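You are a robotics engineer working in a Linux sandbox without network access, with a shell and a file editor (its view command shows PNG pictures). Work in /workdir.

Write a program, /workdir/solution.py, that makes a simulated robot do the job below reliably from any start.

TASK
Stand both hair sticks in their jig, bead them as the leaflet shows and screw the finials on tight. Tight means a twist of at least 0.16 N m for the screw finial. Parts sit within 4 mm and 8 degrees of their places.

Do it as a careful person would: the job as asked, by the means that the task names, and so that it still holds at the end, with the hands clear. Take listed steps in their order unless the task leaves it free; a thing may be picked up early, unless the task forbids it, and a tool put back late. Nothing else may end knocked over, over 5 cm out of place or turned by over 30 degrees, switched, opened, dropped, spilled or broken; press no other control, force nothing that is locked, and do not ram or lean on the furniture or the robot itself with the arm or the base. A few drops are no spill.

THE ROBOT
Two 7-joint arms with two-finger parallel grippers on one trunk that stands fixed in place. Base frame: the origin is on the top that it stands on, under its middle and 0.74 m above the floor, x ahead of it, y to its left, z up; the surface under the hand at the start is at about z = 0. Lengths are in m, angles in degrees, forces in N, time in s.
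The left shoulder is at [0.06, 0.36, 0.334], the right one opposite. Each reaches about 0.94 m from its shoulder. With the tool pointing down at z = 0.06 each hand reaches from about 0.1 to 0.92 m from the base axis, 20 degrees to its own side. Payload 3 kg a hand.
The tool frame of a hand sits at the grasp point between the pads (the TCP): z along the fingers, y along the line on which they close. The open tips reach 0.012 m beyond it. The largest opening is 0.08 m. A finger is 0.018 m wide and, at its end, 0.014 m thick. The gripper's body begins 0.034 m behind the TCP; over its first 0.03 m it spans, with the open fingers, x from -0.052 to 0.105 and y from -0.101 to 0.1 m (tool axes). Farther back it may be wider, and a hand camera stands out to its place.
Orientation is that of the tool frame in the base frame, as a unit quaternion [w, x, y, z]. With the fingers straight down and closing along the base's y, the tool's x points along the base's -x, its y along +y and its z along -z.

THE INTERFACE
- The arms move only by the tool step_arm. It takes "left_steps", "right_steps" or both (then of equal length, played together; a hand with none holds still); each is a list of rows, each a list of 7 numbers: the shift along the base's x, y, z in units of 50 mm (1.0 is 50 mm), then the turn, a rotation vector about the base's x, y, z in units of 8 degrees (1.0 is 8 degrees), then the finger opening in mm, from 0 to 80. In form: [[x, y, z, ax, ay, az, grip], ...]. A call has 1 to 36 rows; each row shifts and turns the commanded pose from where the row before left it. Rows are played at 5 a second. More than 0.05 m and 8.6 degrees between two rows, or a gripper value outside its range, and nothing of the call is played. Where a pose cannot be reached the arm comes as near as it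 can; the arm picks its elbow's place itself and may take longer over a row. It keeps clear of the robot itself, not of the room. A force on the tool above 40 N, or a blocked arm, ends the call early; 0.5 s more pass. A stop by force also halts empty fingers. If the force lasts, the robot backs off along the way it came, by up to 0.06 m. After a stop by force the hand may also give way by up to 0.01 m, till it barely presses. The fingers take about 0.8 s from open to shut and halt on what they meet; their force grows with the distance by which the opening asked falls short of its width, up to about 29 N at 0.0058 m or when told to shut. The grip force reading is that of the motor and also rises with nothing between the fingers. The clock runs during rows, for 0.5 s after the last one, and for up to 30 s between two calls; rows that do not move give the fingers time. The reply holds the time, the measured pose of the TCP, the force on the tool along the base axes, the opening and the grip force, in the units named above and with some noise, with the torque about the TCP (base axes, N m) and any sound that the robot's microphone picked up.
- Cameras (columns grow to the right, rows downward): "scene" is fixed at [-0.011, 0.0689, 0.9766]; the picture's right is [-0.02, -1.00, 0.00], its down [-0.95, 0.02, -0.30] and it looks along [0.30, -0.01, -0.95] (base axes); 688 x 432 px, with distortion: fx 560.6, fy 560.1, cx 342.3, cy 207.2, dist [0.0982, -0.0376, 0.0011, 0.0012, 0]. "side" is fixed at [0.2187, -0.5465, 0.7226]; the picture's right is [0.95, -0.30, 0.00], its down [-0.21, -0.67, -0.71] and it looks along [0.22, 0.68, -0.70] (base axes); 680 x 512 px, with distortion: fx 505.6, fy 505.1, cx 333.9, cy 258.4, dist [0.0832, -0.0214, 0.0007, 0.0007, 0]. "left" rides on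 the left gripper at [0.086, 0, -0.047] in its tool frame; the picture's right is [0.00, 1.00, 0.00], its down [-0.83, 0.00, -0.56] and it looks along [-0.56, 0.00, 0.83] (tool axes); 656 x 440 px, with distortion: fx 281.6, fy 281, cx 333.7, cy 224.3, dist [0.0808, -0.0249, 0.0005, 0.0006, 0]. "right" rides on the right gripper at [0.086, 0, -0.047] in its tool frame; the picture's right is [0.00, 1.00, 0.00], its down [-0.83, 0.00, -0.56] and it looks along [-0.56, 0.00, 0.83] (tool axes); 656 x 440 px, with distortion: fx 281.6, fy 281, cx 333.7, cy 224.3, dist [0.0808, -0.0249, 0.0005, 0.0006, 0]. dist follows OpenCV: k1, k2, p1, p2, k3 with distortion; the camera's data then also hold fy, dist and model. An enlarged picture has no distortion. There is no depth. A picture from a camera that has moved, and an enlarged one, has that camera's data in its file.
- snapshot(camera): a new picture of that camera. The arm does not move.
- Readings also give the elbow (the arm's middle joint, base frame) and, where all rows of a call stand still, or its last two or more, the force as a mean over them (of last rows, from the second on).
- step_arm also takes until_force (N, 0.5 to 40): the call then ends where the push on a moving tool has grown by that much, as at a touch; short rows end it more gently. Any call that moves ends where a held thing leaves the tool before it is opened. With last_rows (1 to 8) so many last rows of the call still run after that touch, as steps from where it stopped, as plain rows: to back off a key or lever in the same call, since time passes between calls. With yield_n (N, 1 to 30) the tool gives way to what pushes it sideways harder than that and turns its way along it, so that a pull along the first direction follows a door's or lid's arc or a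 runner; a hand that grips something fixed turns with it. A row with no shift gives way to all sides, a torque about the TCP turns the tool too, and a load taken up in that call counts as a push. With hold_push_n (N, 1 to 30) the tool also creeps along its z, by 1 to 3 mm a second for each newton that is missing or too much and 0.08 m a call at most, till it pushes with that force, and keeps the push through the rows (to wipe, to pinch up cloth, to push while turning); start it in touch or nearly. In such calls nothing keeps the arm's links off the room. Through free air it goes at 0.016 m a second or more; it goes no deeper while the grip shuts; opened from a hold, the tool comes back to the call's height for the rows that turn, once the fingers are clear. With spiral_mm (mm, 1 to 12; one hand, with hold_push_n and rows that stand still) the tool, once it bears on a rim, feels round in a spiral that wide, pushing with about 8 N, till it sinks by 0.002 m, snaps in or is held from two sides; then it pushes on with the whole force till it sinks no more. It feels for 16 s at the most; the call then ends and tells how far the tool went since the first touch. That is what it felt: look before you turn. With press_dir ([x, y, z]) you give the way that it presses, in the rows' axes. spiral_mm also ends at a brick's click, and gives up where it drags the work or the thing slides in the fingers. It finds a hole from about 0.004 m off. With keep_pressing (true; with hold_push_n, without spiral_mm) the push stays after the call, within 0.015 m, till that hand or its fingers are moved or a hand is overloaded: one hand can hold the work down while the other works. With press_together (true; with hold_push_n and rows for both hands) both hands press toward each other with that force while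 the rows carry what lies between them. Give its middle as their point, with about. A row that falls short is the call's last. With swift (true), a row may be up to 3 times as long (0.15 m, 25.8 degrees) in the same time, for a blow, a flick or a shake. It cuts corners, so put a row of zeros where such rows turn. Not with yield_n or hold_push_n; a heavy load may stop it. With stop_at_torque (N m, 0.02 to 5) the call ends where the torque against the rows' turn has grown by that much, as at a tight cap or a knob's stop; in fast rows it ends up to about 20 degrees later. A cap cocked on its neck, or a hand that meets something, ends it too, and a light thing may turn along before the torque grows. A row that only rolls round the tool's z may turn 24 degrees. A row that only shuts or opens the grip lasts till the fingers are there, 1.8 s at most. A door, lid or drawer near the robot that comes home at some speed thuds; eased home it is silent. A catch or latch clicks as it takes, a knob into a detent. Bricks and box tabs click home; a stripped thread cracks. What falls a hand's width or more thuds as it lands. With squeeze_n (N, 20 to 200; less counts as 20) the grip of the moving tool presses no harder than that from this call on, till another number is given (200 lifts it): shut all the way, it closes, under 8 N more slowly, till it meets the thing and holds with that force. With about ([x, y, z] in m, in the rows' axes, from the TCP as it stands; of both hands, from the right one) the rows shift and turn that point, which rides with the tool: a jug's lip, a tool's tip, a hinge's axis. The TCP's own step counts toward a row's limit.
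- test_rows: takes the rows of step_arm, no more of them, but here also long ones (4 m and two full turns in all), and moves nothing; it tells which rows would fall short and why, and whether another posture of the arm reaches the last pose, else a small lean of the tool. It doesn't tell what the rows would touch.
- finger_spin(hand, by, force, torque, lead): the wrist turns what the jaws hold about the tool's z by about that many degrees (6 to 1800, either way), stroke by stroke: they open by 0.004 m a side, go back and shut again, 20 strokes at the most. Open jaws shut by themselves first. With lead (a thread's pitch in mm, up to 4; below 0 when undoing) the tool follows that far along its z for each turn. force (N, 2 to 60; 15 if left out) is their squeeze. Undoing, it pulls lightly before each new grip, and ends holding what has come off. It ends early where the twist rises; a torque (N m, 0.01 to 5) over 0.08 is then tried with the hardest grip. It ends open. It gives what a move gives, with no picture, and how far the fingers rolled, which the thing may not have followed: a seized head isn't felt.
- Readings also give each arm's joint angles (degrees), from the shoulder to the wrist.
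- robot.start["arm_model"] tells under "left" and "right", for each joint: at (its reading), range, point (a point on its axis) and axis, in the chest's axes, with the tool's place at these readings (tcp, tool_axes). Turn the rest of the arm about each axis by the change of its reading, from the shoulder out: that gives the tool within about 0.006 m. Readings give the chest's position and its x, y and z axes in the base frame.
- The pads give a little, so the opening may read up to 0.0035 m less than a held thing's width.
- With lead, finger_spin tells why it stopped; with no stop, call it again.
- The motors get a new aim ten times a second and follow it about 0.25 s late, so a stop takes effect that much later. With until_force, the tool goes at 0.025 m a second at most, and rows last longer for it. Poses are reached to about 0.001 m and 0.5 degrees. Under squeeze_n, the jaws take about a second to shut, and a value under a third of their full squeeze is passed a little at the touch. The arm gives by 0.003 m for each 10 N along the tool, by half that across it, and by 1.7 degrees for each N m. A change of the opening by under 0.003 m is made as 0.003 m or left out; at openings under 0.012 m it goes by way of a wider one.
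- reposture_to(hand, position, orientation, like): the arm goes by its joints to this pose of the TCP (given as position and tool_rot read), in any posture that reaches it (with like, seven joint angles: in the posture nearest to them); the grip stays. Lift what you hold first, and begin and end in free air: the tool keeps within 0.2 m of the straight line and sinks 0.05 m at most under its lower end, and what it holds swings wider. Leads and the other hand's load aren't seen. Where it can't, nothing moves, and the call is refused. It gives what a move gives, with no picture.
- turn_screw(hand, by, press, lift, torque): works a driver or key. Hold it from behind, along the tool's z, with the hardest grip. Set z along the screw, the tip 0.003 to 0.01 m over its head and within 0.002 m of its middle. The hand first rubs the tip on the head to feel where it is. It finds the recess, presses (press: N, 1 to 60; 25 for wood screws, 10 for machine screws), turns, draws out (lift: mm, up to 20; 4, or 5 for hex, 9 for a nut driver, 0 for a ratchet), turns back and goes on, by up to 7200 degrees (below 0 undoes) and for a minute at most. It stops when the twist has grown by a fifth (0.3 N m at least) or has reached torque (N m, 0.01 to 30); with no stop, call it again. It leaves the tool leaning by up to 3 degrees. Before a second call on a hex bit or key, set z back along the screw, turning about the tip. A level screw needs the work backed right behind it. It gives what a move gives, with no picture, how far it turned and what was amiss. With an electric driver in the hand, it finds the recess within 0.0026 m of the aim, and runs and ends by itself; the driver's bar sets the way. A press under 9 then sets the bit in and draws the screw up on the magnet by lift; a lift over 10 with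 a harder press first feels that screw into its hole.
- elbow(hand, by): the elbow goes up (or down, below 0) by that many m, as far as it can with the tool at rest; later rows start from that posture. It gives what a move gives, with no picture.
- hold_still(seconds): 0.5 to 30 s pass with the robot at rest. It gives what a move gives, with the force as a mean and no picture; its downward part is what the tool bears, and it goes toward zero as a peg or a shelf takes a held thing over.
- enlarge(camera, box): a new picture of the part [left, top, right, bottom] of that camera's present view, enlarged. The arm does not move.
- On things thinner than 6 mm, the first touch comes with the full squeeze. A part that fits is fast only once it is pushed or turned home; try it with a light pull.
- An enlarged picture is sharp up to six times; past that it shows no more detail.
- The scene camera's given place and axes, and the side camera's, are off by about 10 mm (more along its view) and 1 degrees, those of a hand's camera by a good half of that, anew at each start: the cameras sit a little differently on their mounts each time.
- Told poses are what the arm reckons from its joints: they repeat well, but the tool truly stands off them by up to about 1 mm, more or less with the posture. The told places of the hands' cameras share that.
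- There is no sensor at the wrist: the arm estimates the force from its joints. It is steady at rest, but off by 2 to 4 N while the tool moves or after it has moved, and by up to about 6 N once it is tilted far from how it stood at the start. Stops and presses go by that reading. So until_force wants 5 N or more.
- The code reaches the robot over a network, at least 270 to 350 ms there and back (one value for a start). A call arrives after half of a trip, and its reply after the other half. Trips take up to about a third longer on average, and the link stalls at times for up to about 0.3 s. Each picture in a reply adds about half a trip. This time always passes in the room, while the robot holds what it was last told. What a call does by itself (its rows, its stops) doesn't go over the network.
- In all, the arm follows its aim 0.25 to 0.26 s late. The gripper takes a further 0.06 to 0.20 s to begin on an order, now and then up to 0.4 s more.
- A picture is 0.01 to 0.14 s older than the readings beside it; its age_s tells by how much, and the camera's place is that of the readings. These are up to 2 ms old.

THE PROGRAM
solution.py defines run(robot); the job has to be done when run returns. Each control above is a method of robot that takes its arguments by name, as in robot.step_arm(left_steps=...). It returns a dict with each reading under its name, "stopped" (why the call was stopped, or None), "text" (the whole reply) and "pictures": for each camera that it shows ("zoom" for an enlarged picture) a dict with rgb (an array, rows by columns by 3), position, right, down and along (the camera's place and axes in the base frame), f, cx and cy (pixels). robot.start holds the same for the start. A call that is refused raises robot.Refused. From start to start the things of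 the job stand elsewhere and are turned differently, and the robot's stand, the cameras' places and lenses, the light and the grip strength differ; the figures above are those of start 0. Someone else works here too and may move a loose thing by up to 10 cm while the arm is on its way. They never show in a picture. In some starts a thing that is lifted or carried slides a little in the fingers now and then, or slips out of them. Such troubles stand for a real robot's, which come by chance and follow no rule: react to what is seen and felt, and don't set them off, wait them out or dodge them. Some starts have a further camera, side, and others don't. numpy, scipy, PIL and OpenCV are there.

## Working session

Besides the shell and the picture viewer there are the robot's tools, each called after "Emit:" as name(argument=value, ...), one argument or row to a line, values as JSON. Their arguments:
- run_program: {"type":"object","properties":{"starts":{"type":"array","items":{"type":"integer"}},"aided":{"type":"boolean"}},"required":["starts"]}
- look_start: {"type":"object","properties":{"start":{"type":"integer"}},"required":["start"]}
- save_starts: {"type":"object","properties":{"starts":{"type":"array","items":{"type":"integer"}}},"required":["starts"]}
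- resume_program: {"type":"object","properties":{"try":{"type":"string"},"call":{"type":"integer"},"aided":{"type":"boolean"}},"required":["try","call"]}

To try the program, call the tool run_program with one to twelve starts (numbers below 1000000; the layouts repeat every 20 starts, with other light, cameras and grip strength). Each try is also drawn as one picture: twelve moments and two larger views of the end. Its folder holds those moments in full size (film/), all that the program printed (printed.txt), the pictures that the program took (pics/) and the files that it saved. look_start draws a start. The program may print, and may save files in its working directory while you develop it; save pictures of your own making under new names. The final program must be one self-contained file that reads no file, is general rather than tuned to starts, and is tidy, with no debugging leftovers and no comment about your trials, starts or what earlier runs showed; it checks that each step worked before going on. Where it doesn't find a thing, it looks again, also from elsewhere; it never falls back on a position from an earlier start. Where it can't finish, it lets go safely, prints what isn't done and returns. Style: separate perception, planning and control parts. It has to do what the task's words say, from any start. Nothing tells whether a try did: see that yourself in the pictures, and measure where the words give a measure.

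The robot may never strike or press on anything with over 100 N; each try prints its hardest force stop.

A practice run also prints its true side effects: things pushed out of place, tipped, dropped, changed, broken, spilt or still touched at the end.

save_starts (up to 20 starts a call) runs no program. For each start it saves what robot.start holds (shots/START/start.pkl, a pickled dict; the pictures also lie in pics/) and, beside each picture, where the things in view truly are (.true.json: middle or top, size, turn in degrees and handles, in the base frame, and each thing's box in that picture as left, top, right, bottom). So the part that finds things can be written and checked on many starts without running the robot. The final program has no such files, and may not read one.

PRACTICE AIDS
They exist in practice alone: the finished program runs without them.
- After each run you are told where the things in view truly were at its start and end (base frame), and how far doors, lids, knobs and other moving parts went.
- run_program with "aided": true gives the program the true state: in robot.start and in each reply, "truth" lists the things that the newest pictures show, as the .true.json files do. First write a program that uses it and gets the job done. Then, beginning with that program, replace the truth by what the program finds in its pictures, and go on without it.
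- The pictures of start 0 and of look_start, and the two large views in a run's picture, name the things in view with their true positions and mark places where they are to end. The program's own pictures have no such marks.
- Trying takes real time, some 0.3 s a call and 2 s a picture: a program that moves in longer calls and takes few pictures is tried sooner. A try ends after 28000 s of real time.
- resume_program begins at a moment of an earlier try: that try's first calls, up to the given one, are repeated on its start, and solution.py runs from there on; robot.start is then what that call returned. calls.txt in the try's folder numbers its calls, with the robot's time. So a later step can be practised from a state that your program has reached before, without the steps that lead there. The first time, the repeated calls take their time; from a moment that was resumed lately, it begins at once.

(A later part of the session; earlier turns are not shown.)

```bash
cd /workdir && cat src/h_arm.py src/i_planner.py src/ib_bench.py
```

```text
# ======================================================================================
# Planning: the arms' kinematics and the room they may use
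# ======================================================================================

# Balls (x, y, z, radius in the tool frame) that cover the wrist, the palm, its rear box and the camera.
HAND_BALLS = MM * np.array(
    [(0, 0, z, 48) for z in (-225, -195, -165, -140)] + [(0, 62, -132, 32), (0, -85, -112, 20)]
    + [(0, y, -86, 28) for y in np.linspace(-76, 76, 7)]
    + [(x, y, -46, 12) for x in (-8, 8) for y in np.linspace(-90, 90, 14)]
    + [(-43, y, z, 11.5) for y in (-7, 7) for z in (-53, -72)]
    + [(55, 0, -84, 12), (94, 0, -64, 27)])
BASE_BALLS = MM * np.array([(0, 0, 10, 74), (0, 0, 55, 68), (0, 0, 100, 62), (0, 0, 145, 60), (0, 0, 190, 60),
                            (0, 0, 240, 68), (-40, -45, 0, 55), (-40, 45, 0, 55), (-70, 0, 30, 70)])
NO_LOAD = np.zeros((0, 4))


class ArmModel:
    """Kinematics of one arm, for many joint vectors (degrees) at once."""

    def __init__(self, model, chest):
        self.home = np.array(model["at"], float)
        self.low, self.high = np.array(model["range"], float).T
        self.points = chest(model["point"])
        self.axes = unit(np.array(model["axis"], float) @ chest.rot.T)
        self.home_tool = chest @ Pose(model["tcp"], orthonormal(model["tool_axes"]))
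        self.cross = np.array([np.cross(np.eye(3), axis) for axis in self.axes])

    def links(self, joints):
        """Rotation and shift of each of the seven links, from the model's own posture."""
        angles = np.radians(np.atleast_2d(joints) - self.home)[:, :, None, None]
        spins = np.eye(3) + np.sin(angles) * self.cross + (1 - np.cos(angles)) * (self.cross @ self.cross)
        offsets = self.points - np.einsum("nkij,kj->nki", spins, self.points)
        rots, shifts = [spins[:, 0]], [offsets[:, 0]]
        for k in range(1, 7):
            shifts.append(shifts[-1] + np.einsum("nij,nj->ni", rots[-1], offsets[:, k]))
            rots.append(rots[-1] @ spins[:, k])
        return np.stack(rots, 1), np.stack(shifts, 1)

    def tools(self, joints):
        rots, shifts = self.links(joints)
        return shifts[:, 6] + rots[:, 6] @ self.home_tool.p, rots[:, 6] @ self.home_tool.rot

    def tool(self, joints):
        place, rot = self.tools(joints)
        return Pose(place[0], rot[0])

    def margin(self, joints):
        """Degrees left to the nearest joint limit."""
        return np.minimum(joints - self.low, self.high - joints).min(-1)

    def solve(self, place, rot, seeds, rounds=40, keep=1.0):
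        """Joints near each seed that put the tool at a pose, and which of them get there."""
        joints = np.array(np.atleast_2d(seeds), float)
        low, high = self.low + keep, self.high - keep
        for _ in range(rounds):
            rots, shifts = self.links(joints)
            now = shifts[:, 6] + rots[:, 6] @ self.home_tool.p
            spin = Rotation.from_matrix(rot @ (rots[:, 6] @ self.home_tool.rot).transpose(0, 2, 1))
            error = np.concatenate([place - now, 0.3 * spin.as_rotvec()], 1)
            miss = np.linalg.norm(error, axis=1)
            if miss.max() < 1e-4:
                break
            axes = np.einsum("nkij,kj->nki", rots, self.axes)
            arms = now[:, None] - shifts - np.einsum("nkij,kj->nki", rots, self.points)
            jacobian = np.concatenate([np.cross(axes, arms), 0.3 * axes], 2)
            for _ in range(2):
                gram = jacobian.transpose(0, 2, 1) @ jacobian + (1e-5 + 0.02 * miss)[:, None, None] * np.eye(6)
                step = (jacobian @ np.linalg.solve(gram, error[:, :, None]))[:, :, 0]
                stuck = ((joints <= low) & (step < 0)) | ((joints >= high) & (step > 0))
                jacobian = jacobian * ~stuck[:, :, None]
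            step = np.degrees(step)
            step *= np.minimum(1, 30 / (abs(step).max(1, keepdims=True) + 1e-9))
            joints = np.clip(joints + step, low, high)
        return joints, miss < 5e-4

    def postures(self, pose, count=120):
        """A spread of the joint vectors that reach a pose."""
        shares = np.random.default_rng(0).uniform(0.1, 0.9, (count, 7))
        joints, reached = self.solve(pose.p, pose.rot, self.low + shares * (self.high - self.low))
        return joints[reached]

    @cached_property
    def body(self):
        """Balls that cover the arm: the link (-1 for the base), centre and radius of each."""
        shoulder, elbow, wrist = self.points[[1, 3, 4]]
        upper = shoulder + 0.316 * unit(self.points[2] - shoulder)
        lower = elbow + (wrist - elbow) - self.axes[4] * ((wrist - elbow) @ self.axes[4])
        foot = shoulder * (1, 1, 0)
        balls = [(-1, foot + (x, y, z), radius) for x, y, z, radius in BASE_BALLS]
        balls += [(1, shoulder + side * self.axes[1], 0.068) for side in (-0.065, 0, 0.065)]
        balls += [(2, shoulder + share * (upper - shoulder), 0.07) for share in (0.3, 0.55, 0.8)]
        balls += [(2, elbow + side * self.axes[3], 0.065) for side in (-0.055, 0, 0.055)]
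        balls += [(4, lower + share * (wrist - lower), 0.068) for share in (0.2, 0.4, 0.6, 0.8)]
        balls += [(4, wrist + side * self.axes[5], 0.058) for side in (-0.065, 0, 0.065)]
        balls += [(6, self.home_tool(ball[:3]), ball[3]) for ball in HAND_BALLS]
        return tuple(np.array(column) for column in zip(*balls))

    def balls(self, joints, load=NO_LOAD):
        """Centres and radii of the arm's balls and of those that ride in the tool's frame."""
        link, centre, radius = self.body
        link = np.r_[link, np.full(len(load), 6)]
        centre = np.r_[centre, self.home_tool(load[:, :3])]
        rots, shifts = self.links(joints)
        moved = np.einsum("nkij,kj->nki", rots[:, link], centre) + shifts[:, link]
        return np.where(link[:, None] < 0, centre, moved), np.r_[radius, load[:, 3]], link


class Room:
    """What the arms keep clear of: convex solids, each given by its faces."""

    def __init__(self):
        self.solids = {}
        self.put_box("table", Pose(), (-2, -2, -1), (2, 2, 0))
        self.put_box("mast foot", Pose(), (-0.06, -0.06, 0), (0.06, 0.06, 0.08))
        self.put_box("mast plate", Pose(), (-0.14, -0.04, 0), (0.085, 0.04, 0.13))
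        self.put_box("mast", Pose(), (-0.17, -0.045, 0), (0.0, 0.045, 1.0))

    def put_box(self, name, pose, low, high):
        normals = np.r_[pose.rot.T, -pose.rot.T]
        self.solids[name] = normals, normals @ pose.p + np.r_[high, -np.array(low, float)]

    def put_easel(self, name, pose, width):
        """A card that leans back from its front foot line, which runs along the pose's x."""
        self.put_box(name, pose, (-width / 2, 0, 0), (width / 2, LEAFLET_DEPTH, LEAFLET_HEIGHT))
        normals, offsets = self.solids[name]
        face = pose.rot @ turn(EX, -LEAFLET_LEAN) @ -EY
        self.solids[name] = np.r_[normals, [face]], np.r_[offsets, face @ pose.p]

    def without(self, *names):
        room = copy.copy(self)
        room.solids = {name: solid for name, solid in self.solids.items() if name not in names}
        return room

    def distance(self, points):
        return np.min([(points @ normals.T - offsets).max(-1) for normals, offsets in self.solids.values()], 0)


BARRED = 100.0


def tool_pose(place, heading, tilt):
    """A tool that points down, leaning by `tilt` so that its fingers point toward `heading`.

    Its camera is on the side opposite the heading: below the palm at a positive tilt and above
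    it at a negative one. The fingers close level and across the heading.
    """
    return Pose(place, turn(UP, heading) @ turn(EY, -tilt) @ np.diag([-1.0, 1.0, -1.0]))


def finger_balls(opening):
    reach = opening * MM / 2
    return np.array([(0, side * (reach + out), z, 0.012) for side in (-1, 1)
                     for out, z in ((0.006, 0.001), (0.015, -0.022))])


@dataclass
class Choice:
    """An arm's posture at the start of a stretch of work, and what speaks against it."""
    cost: float
    joints: np.ndarray


class Planner:
    """Picks postures and joint paths that keep off the room, the other arm and the joint limits."""

    RESTING = np.array([0.0, -40.0, 0.0, 115.0, 0.0, 105.0, 0.0])

    def __init__(self, start):
        chest = Pose(start["chest position"], orthonormal(start["chest axes"]))
        self.arms = {side: ArmModel(start["arm_model"][side], chest) for side in SIDES}
        self.room = Room()
        self.random = np.random.default_rng(0)

    def other_balls(self, side, other_joints):
        """The balls of the other arm, in one posture or in several."""
        centres, radii, _ = self.arms[OTHER[side]].balls(other_joints, finger_balls(60))
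        return centres.reshape(-1, 3), np.tile(radii, len(centres))

    def sees(self, side, tool, points, other_joints):
        """Whether a hand's camera has a free line of sight to all the points."""
        eye = (tool @ TOLD_MOUNT).p
        lines = np.concatenate([np.linspace(point + 0.03 * unit(eye - point), eye, 30) for point in points])
        others, radii = self.other_balls(side, other_joints)
        return self.room.distance(lines).min() > 0 and (cdist(lines, others) - radii).min() > 0

    def clearance(self, side, joints, other_joints, load=NO_LOAD):
        centres, radii, link = self.arms[side].balls(joints, load)
        moving, root, tip = link >= 2, link <= 1, link >= 4
        tip[np.flatnonzero(tip)[:3]] = False
        gaps = (self.room.distance(centres[:, moving]) - radii[moving]).min(1)
        own = np.linalg.norm(centres[:, tip, None] - centres[:, None, root], axis=-1)
        gaps = np.minimum(gaps, (own - radii[tip, None] - radii[root]).min((1, 2)) - 0.018)
        others, other_radii = self.other_balls(side, other_joints)
        apart = cdist(centres[:, moving].reshape(-1, 3), others).reshape(len(centres), -1, len(others))
        return np.minimum(gaps, (apart - radii[moving, None] - other_radii).min((1, 2)) - 0.018)

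    def strain(self, side, joints, other_joints):
        """What speaks against each posture: nearness to limits, to full stretch and to things."""
        arm = self.arms[side]
        margins = np.minimum(joints - arm.low, arm.high - joints)
        margins[:, 3] = np.minimum(margins[:, 3], joints[:, 3] - 30)
        gaps = self.clearance(side, joints, other_joints)
        strain = (np.clip(1 - margins / 28, 0, None) ** 2).sum(1) * 2 + 3 * np.clip(1 - gaps / 0.03, 0, None) ** 2
        return strain + BARRED * ((margins.min(1) < 2) | (gaps < 2 * MM))

    def rate(self, side, options, joints, other_joints, seeds=14):
        """For each of several equally long lists of poses: the best way for an arm to follow it."""
        arm = self.arms[side]
        places = np.array([[pose.p for pose in option] for option in options])
        rots = np.array([[pose.rot for pose in option] for option in options])
        best = [Choice(BARRED * 9, self.RESTING) for _ in options]
        index = np.repeat(np.arange(len(options)), seeds)
        tried = self.random.normal(self.RESTING, (60, 35, 55, 25, 55, 35, 90), (len(index), 7))
        tried[::seeds] = joints
        for spread in (30, 15, 0):
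            first, good = arm.solve(places[index, 0], rots[index, 0], np.clip(tried, arm.low, arm.high), keep=4)
            index, first = index[good], first[good]
            if not len(index):
                break
            later, strain = first, self.strain(side, first, other_joints)
            for k in range(1, places.shape[1]):
                later, good = arm.solve(places[index, k], rots[index, k], later, rounds=12, keep=2.5)
                strain = np.maximum(strain, self.strain(side, later, other_joints) + BARRED * ~good)
            travel = abs(first - joints) @ (1, 1, 1, 1, 1, 1, 0.4) / 900
            unusual = abs(first[:, 2]) / 300 + abs(first[:, 4]) / 900
            for k, cost, posture in zip(index, strain + travel + unusual, first):
                if cost < best[k].cost:
                    best[k] = Choice(float(cost), posture)
            index = np.repeat(np.unique(index), seeds)
            tried = np.array([best[k].joints for k in index]) + self.random.normal(0, spread, (len(index), 7))
        return best

    def path(self, side, start, goal, other_joints, load):
        """Postures to pass on straight joint moves from start to goal, or None."""
        arm = self.arms[side]
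        ends = self.clearance(side, np.array([start, goal]), other_joints, load)

        def free(a, b, need_a, need_b):
            share = np.linspace(0, 1, int(abs(b - a).max() / 3) + 2)
            run = abs(b - a).max() * MM / 3
            need = np.minimum(0.025, np.minimum(need_a + share * run, need_b + (1 - share) * run))
            return np.all(self.clearance(side, a + share[:, None] * (b - a), other_joints, load) >= need)

        first, last = ends - 3 * MM
        if free(start, goal, first, last):
            return [goal]
        for spread, count in ((12, 1), (25, 1), (20, 2), (40, 2), (55, 2)):
            shares = np.arange(1, count + 1)[:, None] / (count + 1)
            vias = start + shares * (goal - start) + self.random.normal(0, spread, (300, count, 7))
            vias += self.random.uniform(0, 0.8, (300, 1, 1)) * (self.RESTING - vias) * (0, 1, 1, 1, 1, 1, 0)
            vias = np.clip(vias, arm.low + 4, arm.high - 4)
            gaps = self.clearance(side, vias.reshape(-1, 7), other_joints, load).reshape(-1, count).min(1)
            routes = [np.r_[[start], via, [goal]] for via in vias[gaps > 0.03]]
            routes.sort(key=lambda route: np.linalg.norm(np.diff(route, axis=0), axis=1).sum())
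            needs = [first] + [1.0] * count + [last]
            for route in routes[:60]:
                if all(free(route[k], route[k + 1], needs[k], needs[k + 1]) for k in range(count + 1)):
                    return list(route[1:])
        return None


# ======================================================================================
# Planning: what is known of the bench
# ======================================================================================

class Bench:
    """The places of the kit's things. It keeps the planner's room in step with them."""

    def __init__(self, room):
        self.room = room
        self.places = {}
        self.sticks = []
        self.parts = []
        self.tips = {}
        self.beads = {name: [] for name in SLOTS}
        room.put_box("unseen", Pose(), (0.2, -2, 0), (2, 2, 0.29))

    def place(self, name, pose):
        self.places[name] = pose
        if name == "jig":
            x, y = pose.p[:2]
            self.room.put_box(name, pose, (-0.077, -0.03, -JIG_HEIGHT), (0.077, 0.03, 1 * MM))
            self.room.put_box("left wall", Pose(), (-2, y + 0.54, 0), (2, 3, 2))
            self.room.put_box("back wall", Pose(), (x + 0.44, -3, 0), (3, 3, 2))
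            self.room.put_box("next kit", Pose(), (-2, -2, 0), (2, y - 0.4, 0.06))
            self.room.put_easel("next leaflet", Pose.flat(x + 0.17, y - 0.9, -90), 0.9)
        elif name == "leaflet":
            self.room.put_easel(name, pose @ Pose(-10 * MM * EY), LEAFLET_WIDTH + 0.03)
            self.room.solids.pop("unseen", None)
        elif name == "board":
            self.room.put_box(name, pose, (-0.075, -0.095, 0), (0.075, 0.095, 0.041))
        elif name == "rest":
            self.room.put_box(name, pose, (-0.075, -0.05, 0), (0.075, 0.05, 0.028))

    def slot(self, name):
        return self.places["jig"] @ SLOTS[name]

    def reserve(self, name, height=0.0):
        """Keeps the arms off a slot's stick, and off what reaches so far over its tip."""
        top = STICK_LENGTH - SLOT_DEPTH + height
        self.room.put_box(name + " stick", self.slot(name), (-0.006, -0.006, 0), (0.006, 0.006, top))

    def bare(self, name):
        """The length of a stick's rod that is still without beads."""
        return STICK_LENGTH - COLLAR_TOP - sum(part.height for part in self.beads[name])

    def details(self, taken):
        """The room as the fingers meet it, without the thing at the pose that is to be taken."""
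        room = self.room.without("board", "rest")
        board, rest = self.places.get("board"), self.places.get("rest")
        if board:
            room.put_box("board", board, (-0.075, -0.095, 0), (0.075, 0.095, BOARD_HEIGHT))
            for k, peg in enumerate(board(PEGS)):
                if np.linalg.norm(peg - taken.p) > 5 * MM:
                    room.put_box(f"peg {k}", Pose(peg * (1, 1, 0)), (-0.004, -0.004, 0), (0.004, 0.004, PIN_HEIGHT))
        if rest:
            room.put_box("rest", rest, (-0.075, -0.05, 0), (0.075, 0.05, REST_HEIGHT))
            for x in RAILS:
                room.put_box(f"rail {x}", rest, (x - RAIL_WIDTH / 2, -0.05, 0), (x + RAIL_WIDTH / 2, 0.05, RAIL_HEIGHT))
        for k, (part, pose) in enumerate(self.parts):
            if pose.gap(taken)[0] > 5 * MM:
                half = part.width / 2
                room.put_box(f"part {k}", pose, (-half, -half, 0), (half, half, part.height))
        for k, stick in enumerate(self.sticks):
            if stick.gap(taken)[0] > 5 * MM:
                room.put_box(f"stick {k}", stick, (-0.005, -0.005, 0), (0.005, 0.005, STICK_LENGTH))
        return room

    def free_space(self, points):
        """How far points on the table are from all that is known to be there."""
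        room = self.details(Pose(UP)).without("table")
        feet = np.array([(0.04, 0.36, 0), (0.04, -0.36, 0)])
        return np.minimum(room.distance(points + 5 * MM * UP), cdist(points, feet).min(1) - 0.11)
```

```bash
cd /workdir && cat src/j_ways.py src/k_control.py
```

```text
# ======================================================================================
# Planning: ways to look at things, to take them and to put them in place
# ======================================================================================

HEADINGS = range(0, 360, 30)
OPEN = 30

# Where a stick may be held, how far the hand leans over its rod, and what speaks against that.
STANDING_GRASPS = [(135 * MM, 30, 0.0), (165 * MM, 30, 0.2), (135 * MM, 15, 0.2), (165 * MM, 15, 0.3),
                   (165 * MM, 0, 0.2), (76 * MM, 30, 0.0)]
FETCHING_GRASPS = [(76 * MM, 0, 0.0), (76 * MM, 15, 0.1), (45 * MM, 0, 0.3), (45 * MM, 15, 0.4)]


@dataclass
class Way:
    """Poses for one hand to follow, with its posture at the first and what speaks against it all."""
    side: str
    poses: list
    joints: np.ndarray
    cost: float


def cheapest(ways):
    return min((way for way in ways if way and way.cost < BARRED), key=lambda way: way.cost, default=None)


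def finger_points(opening):
    """Points all over the two fingers, in the tool's frame."""
    pad = itertools.product(np.linspace(-9, 9, 5), np.linspace(0, 14, 4), (11.5, 4, -4))
    stem = itertools.product((-10, 0, 10), (8, 16, 24), (-14, -24))
    points = np.array([*pad, *stem]) + (0, opening / 2, 0)
    return np.r_[points, points * (1, -1, 1)] * MM


def with_room(tool, details, depths, opening=OPEN):
    """The tool drawn back by the least of the depths at which its open fingers touch nothing."""
    for depth in depths:
        pose = tool @ Pose(-UP * depth * MM)
        if details.distance(pose(finger_points(opening))).min() > 1 * MM:
            return pose
    return None


def heading_of(direction):
    return float(np.degrees(np.arctan2(direction[1], direction[0])))


def viewpoint(point, distance, heading, elevation):
    """The tool's pose whose camera looks down at a point; past 90 degrees the hand is upside down."""
    tool = tool_pose(ORIGIN, heading, 55.8 - elevation)
    camera = tool @ TOLD_MOUNT
    return tool.shifted(point - distance * camera.z - camera.p)


def side_by_side(tool, apart):
    return [tool.shifted(side * apart / 2 * tool.y) for side in (-1, 1)]


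def stick_grasp(stick, along, lean, details):
    """The tool's pose that takes a lying stick with the camera over its blade, or None."""
    across = unit(np.cross(UP, stick.z))
    level = Pose(stick(UP * along), np.array([stick.z, across, np.cross(stick.z, across)]).T)
    return with_room(level @ tool_pose(ORIGIN, 0, -lean), details, (7, 8, 9) if lean == 15 else (2.5, 6.5, 7.5, 8.5))


def part_grasps(part, pose, lean, details):
    """The tool's poses that take a part by its sides."""
    upright = abs(pose.z[2]) > 0.97
    headings = HEADINGS if upright else heading_of(pose.z) + np.array([0, 180])
    least = {"spacer bead": 6, "finial": 3}.get(part.kind, 4)
    tools = [with_room(tool_pose(pose(part.middle), heading, -lean), details, np.arange(least, 9.5), opening=OPEN)
             for heading in headings]
    return [tool for tool in tools if tool]


def orbit(tool, centre, degrees, step=15.0):
    """The poses of a tool that turns clockwise about the vertical through a point."""
    angles = np.linspace(0, degrees, int(np.ceil(abs(degrees) / step - 1e-6)) + 1)
    return [tool.turned(turn(UP, -angle), centre) for angle in angles]


class Ways:
    """Plans ways for the hands, from the newest readings and what is known of the bench."""

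    def __init__(self, planner, bench, readings):
        self.planner, self.bench, self.readings = planner, bench, readings

    def joints(self, side):
        return np.array(self.readings[side + "_joint angles"], float)

    def rate(self, side, options, extra=0.0, other_joints=Planner.RESTING):
        if not len(options):
            return []
        choices = self.planner.rate(side, options, self.joints(side), other_joints)
        return [Way(side, poses, choice.joints, choice.cost + more)
                for poses, choice, more in zip(options, choices, np.broadcast_to(extra, len(options)))]

    def best(self, side, options, extra=0.0):
        return cheapest(self.rate(side, options, extra))

    def change(self, side):
        """What it costs to park the other arm first."""
        return 0.4 * (abs(self.joints(OTHER[side]) - Planner.RESTING).max() > 8)

    def to_look(self, point, distance, elevations=(90, 70), apart=0.08, sides=SIDES):
        """Two places side by side, from which either hand sees a point."""
        ways = []
        for side in sides:
            tools = [viewpoint(point, distance, heading, elevation) for heading in HEADINGS for elevation in elevations]
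            options = [side_by_side(tool, apart) for tool in tools
                       if self.planner.sees(side, tool, [point], Planner.RESTING)]
            ways.append(self.best(side, options, self.change(side)))
        return cheapest(ways)

    def to_watch(self, side, slot, other_way):
        """Two places from which a hand sees the other one's stick over its slot, best along the jig."""
        other = self.planner.arms[OTHER[side]]
        postures = [self.joints(OTHER[side])]
        for pose in other_way.poses[1:]:
            postures += list(other.solve(pose.p, pose.rot, postures[-1])[0])
        marks = slot.p + np.outer((0.003, 0.03, 0.06), UP)
        options, extra = [], []
        for heading, elevation, distance in itertools.product(range(10, 360, 20), (32, 47, 130, 145), (0.26, 0.34)):
            poses = side_by_side(viewpoint(marks[1], distance, heading, elevation), 0.09)
            if all(self.planner.sees(side, pose, marks, postures[:2]) for pose in poses):
                options.append(poses)
                extra.append(2 * np.cos(np.radians(heading)) ** 2 + 3 * distance)
        return cheapest(self.rate(side, options, extra, np.array(postures)))

    def to_take(self, side, grasps, extra=0.0, hover=0.09):
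        return self.rate(side, [[tool.shifted(UP * hover), tool] for tool in grasps], extra)

    def to_stand(self, side, held, slot):
        """From over a slot down into it and away from the stick again."""
        options = []
        for yaw in (0, 180):
            tool = slot @ Pose.flat(0, 0, yaw) @ held.inverse()
            home = tool.shifted(-UP * SLOT_DEPTH)
            options.append([tool.shifted(UP * 0.025), tool, home, home.shifted(-0.035 * home.z)])
        return self.best(side, options)

    def stick_takes(self, sticks, grasps):
        """All ways to take one of the sticks, the best first, each with its stick and grasp."""
        found = []
        for side in SIDES:
            choices = [(stick, grasp, stick_grasp(stick, *grasp[:2], details))
                       for stick, details in ((stick, self.bench.details(stick)) for stick in sticks) for grasp in grasps]
            choices = [choice for choice in choices if choice[2]]
            ways = self.to_take(side, [tool for *_, tool in choices], [grasp[2] for _, grasp, _ in choices])
            found += [(way, stick, grasp) for way, (stick, grasp, _) in zip(ways, choices) if way.cost < BARRED]
        return sorted(found, key=lambda take: take[0].cost)

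    def to_take_for_standing(self, sticks, slot):
        """The way, the stick and the grasp that best get a stick into the slot, or None."""
        best, least, standing = None, 7.0, {}
        for way, stick, grasp in self.stick_takes(sticks, STANDING_GRASPS):
            if way.cost > least:
                break
            held = way.poses[-1].inverse() @ stick
            key = way.side, grasp, abs(held.x[1]) > 0.7
            if key not in standing:
                standing[key] = self.to_stand(way.side, held, slot)
            if standing[key] and way.cost + standing[key].cost < least:
                best, least = (way, stick, grasp), way.cost + standing[key].cost
        return best

    def free_spots(self, near):
        """Points of the bare table, those with more room and nearer by first."""
        jig = self.bench.places["jig"].p
        spots = area_points(0.44, 0.8, 0.0, 0.04) + (0.4, jig[1], 0)
        worth = np.minimum(self.bench.free_space(spots), 0.1) - 0.1 * np.linalg.norm(spots - near * (1, 1, 0), axis=1)
        return spots[np.argsort(-worth)]

    def to_lay_for_standing(self, side, held, slot):
        """A way to lay a stick on the table where it can be taken anew and stood."""
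        lying = [Pose.flat(*spot[:2], yaw, 7 * MM) @ Pose(-0.11 * EX, np.array([EY, UP, EX]).T)
                 for spot in self.free_spots(slot.p)[:24] for yaw in range(0, 360, 45)]
        lying = [stick for stick in lying
                 if self.bench.free_space(stick(np.outer(np.linspace(0, 0.2, 9), UP)) * (1, 1, 0)).min() > 0.035]
        upright = Pose.flat(0, 0, 0 if abs(held.x[1]) > 0.7 else 90)
        flips = [upright, upright @ Pose.flat(0, 0, 180)]
        tools = [min((stick @ flip @ held.inverse() for flip in flips), key=lambda tool: tool.z[2]) for stick in lying]
        ways = sorted(zip(self.to_take(side, tools), lying), key=lambda pair: pair[0].cost)
        ways = [(way, stick) for way, stick in ways if way.cost < 3][:30]
        take = self.to_take_for_standing([stick for _, stick in ways], slot)
        return next((way for way, stick in ways if take and stick is take[1]), None)

    def to_lay(self, side, cargo):
        """A way to put something on the table just as it was taken."""
        tools = [Pose(spot + UP * 0.015, turn(UP, yaw) @ cargo.grasp.rot)
                 for spot in self.free_spots(cargo.grasp.p)[:8] for yaw in range(0, 360, 60)]
        reach = [self.bench.free_space(stick_ends(tool @ cargo.held) * (1, 1, 0)).min() for tool in tools]
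        return cheapest(self.to_take(side, tools, 20 * np.clip(0.05 - np.array(reach), 0, None)))

    def over_rod(self, held, tip):
        """The tool's poses that put a held part's foot on a rod's tip."""
        return [Pose(tip.p, turn(UP, heading)) @ held.inverse() for heading in HEADINGS]

    def to_thread(self, side, held, tip):
        """Two places to look at a rod's tip from, then onto the tip and down the rod."""
        options = [[*side_by_side(tool.shifted(UP * 0.025), 0.05), tool, tool.shifted(UP * (tip.p[2] - 0.022 - tool.p[2]))]
                   for tool in self.over_rod(held, tip)]
        return self.best(side, options)

    def to_screw(self, side, held, tip):
        """Two places to look at a rod's tip from, then onto the tip and round it as far as may be."""
        ways = []
        for span in (240, 180, 120, 90, 60):
            options = [[*side_by_side(tool.shifted(UP * 0.025), 0.05), *orbit(tool.shifted(-UP * 0.005), tip.p, span, 30)]
                       for tool in self.over_rod(held, tip)]
            ways.append(self.best(side, options, 120 / span))
            if ways[-1] and ways[-1].cost < 2.5:
                break
        return cheapest(ways)

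    def to_take_part(self, part, pose, tip):
        """The best way to take a part such that it can be brought onto a rod."""
        details = self.bench.details(pose)
        onward = self.to_screw if part is FINIAL else self.to_thread
        ways = []
        for lean in (0, 12, 20, 28):
            grasps = part_grasps(part, pose, lean, details)
            for side in sorted(SIDES, key=self.change):
                take = cheapest(self.to_take(side, grasps, self.change(side) + lean / 20, hover=0.035))
                rest = take and onward(side, take.poses[-1].inverse() @ pose, tip)
                if rest:
                    take.cost += rest.cost
                    ways.append(take)
                    if take.cost < 3.5:
                        return take
        return cheapest(ways)


# ======================================================================================
# Control: one hand's moves, grip and camera
# ======================================================================================

class Trouble(Exception):
    """A step that did not work."""


@dataclass
class Cargo:
    """What a hand holds: the thing's pose in the tool's frame, and the tool's pose as it took it."""
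    held: Pose
    grasp: Pose
    width: float


class Hand:
    """Moves one arm. All hands share one dict of the newest readings."""

    def __init__(self, robot, side, readings, planner):
        self.robot, self.side, self.readings, self.planner = robot, side, readings, planner
        self.arm = planner.arms[side]
        self.grip = 80.0
        self.cargo, self.load = None, NO_LOAD
        self.aim = self.pose
        self.eye = Eye(robot, self)

    @property
    def pose(self):
        w, x, y, z = self.readings[self.side + "_tool_rot"]
        return Pose(self.readings[self.side + "_position"], Rotation.from_quat([x, y, z, w]).as_matrix())

    @property
    def joints(self):
        return np.array(self.readings[self.side + "_joint angles"], float)

    @property
    def other_joints(self):
        return np.array(self.readings[OTHER[self.side] + "_joint angles"], float)

    @property
    def opening(self):
        return self.readings[self.side + "_grip_width"] / MM

    @property
    def twist(self):
        """The torque against a clockwise turn about the vertical, in N m."""
        return float(self.readings[self.side + "_moment"][2])

    @property
    def parked(self):
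        return abs(self.joints - Planner.RESTING).max() < 8

    def call(self, method, **arguments):
        try:
            reply = getattr(self.robot, method)(**arguments)
        except self.robot.Refused as refusal:
            raise Trouble(f"{method} was refused: {refusal}") from None
        self.readings.update(reply)
        return reply

    def play(self, rows, **options):
        return self.call("step_arm", **{self.side + "_steps": rows}, **options)

    def row(self, shift=(0, 0, 0), spin=(0, 0, 0)):
        return [*(float(v) / 0.05 for v in shift), *(float(np.degrees(v)) / 8 for v in spin), float(self.grip)]

    def rows(self, targets, stride=0.03, swing=7.5):
        """Rows from the present aim through the targets, none longer than the stride and the swing."""
        rows = []
        for start, target in zip([self.aim, *targets], targets):
            distance, angle = start.gap(target)
            count = int(max(1, np.ceil(distance / stride - 1e-6), np.ceil(angle / swing - 1e-6)))
            rows += [self.row((target.p - start.p) / count, rotvec(target.rot @ start.rot.T) / count)] * count
        return rows

    def glide(self, *targets, stride=0.03, swing=7.5, rest=1, **options):
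        """Moves along straight lines. Returns why the move stopped early, or None."""
        rows = self.rows(targets, stride, swing) + [self.row()] * rest
        for first in range(0, len(rows), 36):
            stopped = self.play(rows[first:first + 36], **options)["stopped"]
            if stopped:
                self.aim = self.pose
                return stopped
        self.aim = targets[-1]
        distance, angle = self.pose.gap(self.aim)
        if distance > 6 * MM or angle > 3:
            self.aim = self.pose
            return "it fell short"
        return None

    def reach(self, *targets, **options):
        stopped = self.glide(*targets, **options)
        if stopped:
            raise Trouble(f"the {self.side} hand did not get there: {stopped}")

    def rise(self, height, **options):
        self.reach(self.aim.shifted(UP * height), **options)

    def can_follow(self, targets):
        rows = self.rows(targets, swing=15)
        return self.side + " hand would fall short" not in self.robot.test_rows(**{self.side + "_steps": rows})

        self.grip = opening
        self.play([self.row()] * 2)
        if opening and abs(self.opening - opening) > 3.5:
            self.play([self.row()] * 4)

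    def take(self, thing, width):
        """Shuts the fingers on a thing of the given pose and width."""
        grasp = self.pose
        self.set_grip(0)
        if self.opening * MM > width + 1.5 * MM:
            self.play([self.row()] * 4)
        self.cargo = Cargo(grasp.inverse() @ thing, grasp, width)
        if self.opening * MM > width + 2.5 * MM:
            self.cargo = None
            raise Trouble(f"the {self.side} fingers shut on something else")
        self.check_cargo()

    def check_cargo(self):
        if self.opening * MM < max(self.cargo.width - 5.5 * MM, 1 * MM):
            self.cargo, self.load = None, NO_LOAD
            raise Trouble(f"the {self.side} hand is empty")

    def release(self, opening=30):
        self.cargo, self.load = None, NO_LOAD
        self.set_grip(opening)

    def travel(self, joints, target=None):
        """Goes through free air to a posture, in joint moves short enough to be foreseen."""
        load = np.r_[finger_balls(self.opening), self.load]
        route = self.planner.path(self.side, self.joints, joints, self.other_joints, load)
        if route is None:
            raise Trouble(f"the {self.side} arm has no free way")
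        hops, last = [], self.joints
        for via in route:
            count = int(np.ceil((abs(via - last) / (50, 40, 50, 50, 70, 70, 130)).max() + 1e-9))
            hops += [last + (via - last) * k / count for k in range(1, count + 1)]
            last = via
        for hop in hops:
            pose = target if target is not None and hop is hops[-1] else self.arm.tool(hop)
            x, y, z, w = Rotation.from_matrix(pose.rot).as_quat().tolist()
            reply = self.call("reposture_to", hand=self.side, position=pose.p.tolist(),
                              orientation=[w, x, y, z], like=hop.tolist())
            self.aim = pose
            if reply["stopped"] or self.pose.gap(pose)[0] > 0.01:
                self.aim = self.pose
                raise Trouble(f"the {self.side} arm was stopped on its way: {reply['stopped']}")
            if self.cargo:
                self.check_cargo()

    def go(self, way):
        """Travels to the first pose of a planned way, and comes to rest there."""
        if way is None:
            raise Trouble(f"the {self.side} arm cannot reach there")
        self.travel(way.joints, way.poses[0])
        self.play([self.row()])

    def park(self):
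        if not self.parked:
            self.travel(Planner.RESTING)

    def calibrate(self):
        """Finds where the camera sits on the hand, by looking at the empty fingers."""
        self.set_grip(24)
        self.eye.find_pads()
        sightings = self.eye.study_pads()
        self.set_grip(80)
        return self.eye.settle_mount(sightings + self.eye.study_pads())

    def look_twice(self, way, *regions):
        """Enlarged pictures of each region (points, margin), from both poses of a way."""
        poses = sorted(way.poses, key=lambda pose: pose.gap(self.aim)[0])
        pictures = []
        for pose in poses:
            if pose.gap(self.aim)[0] > 1 * MM:
                self.reach(pose, rest=2)
            pictures.append([self.eye.zoom(*region) for region in regions])
        return [list(views) for views in zip(*pictures)]
```

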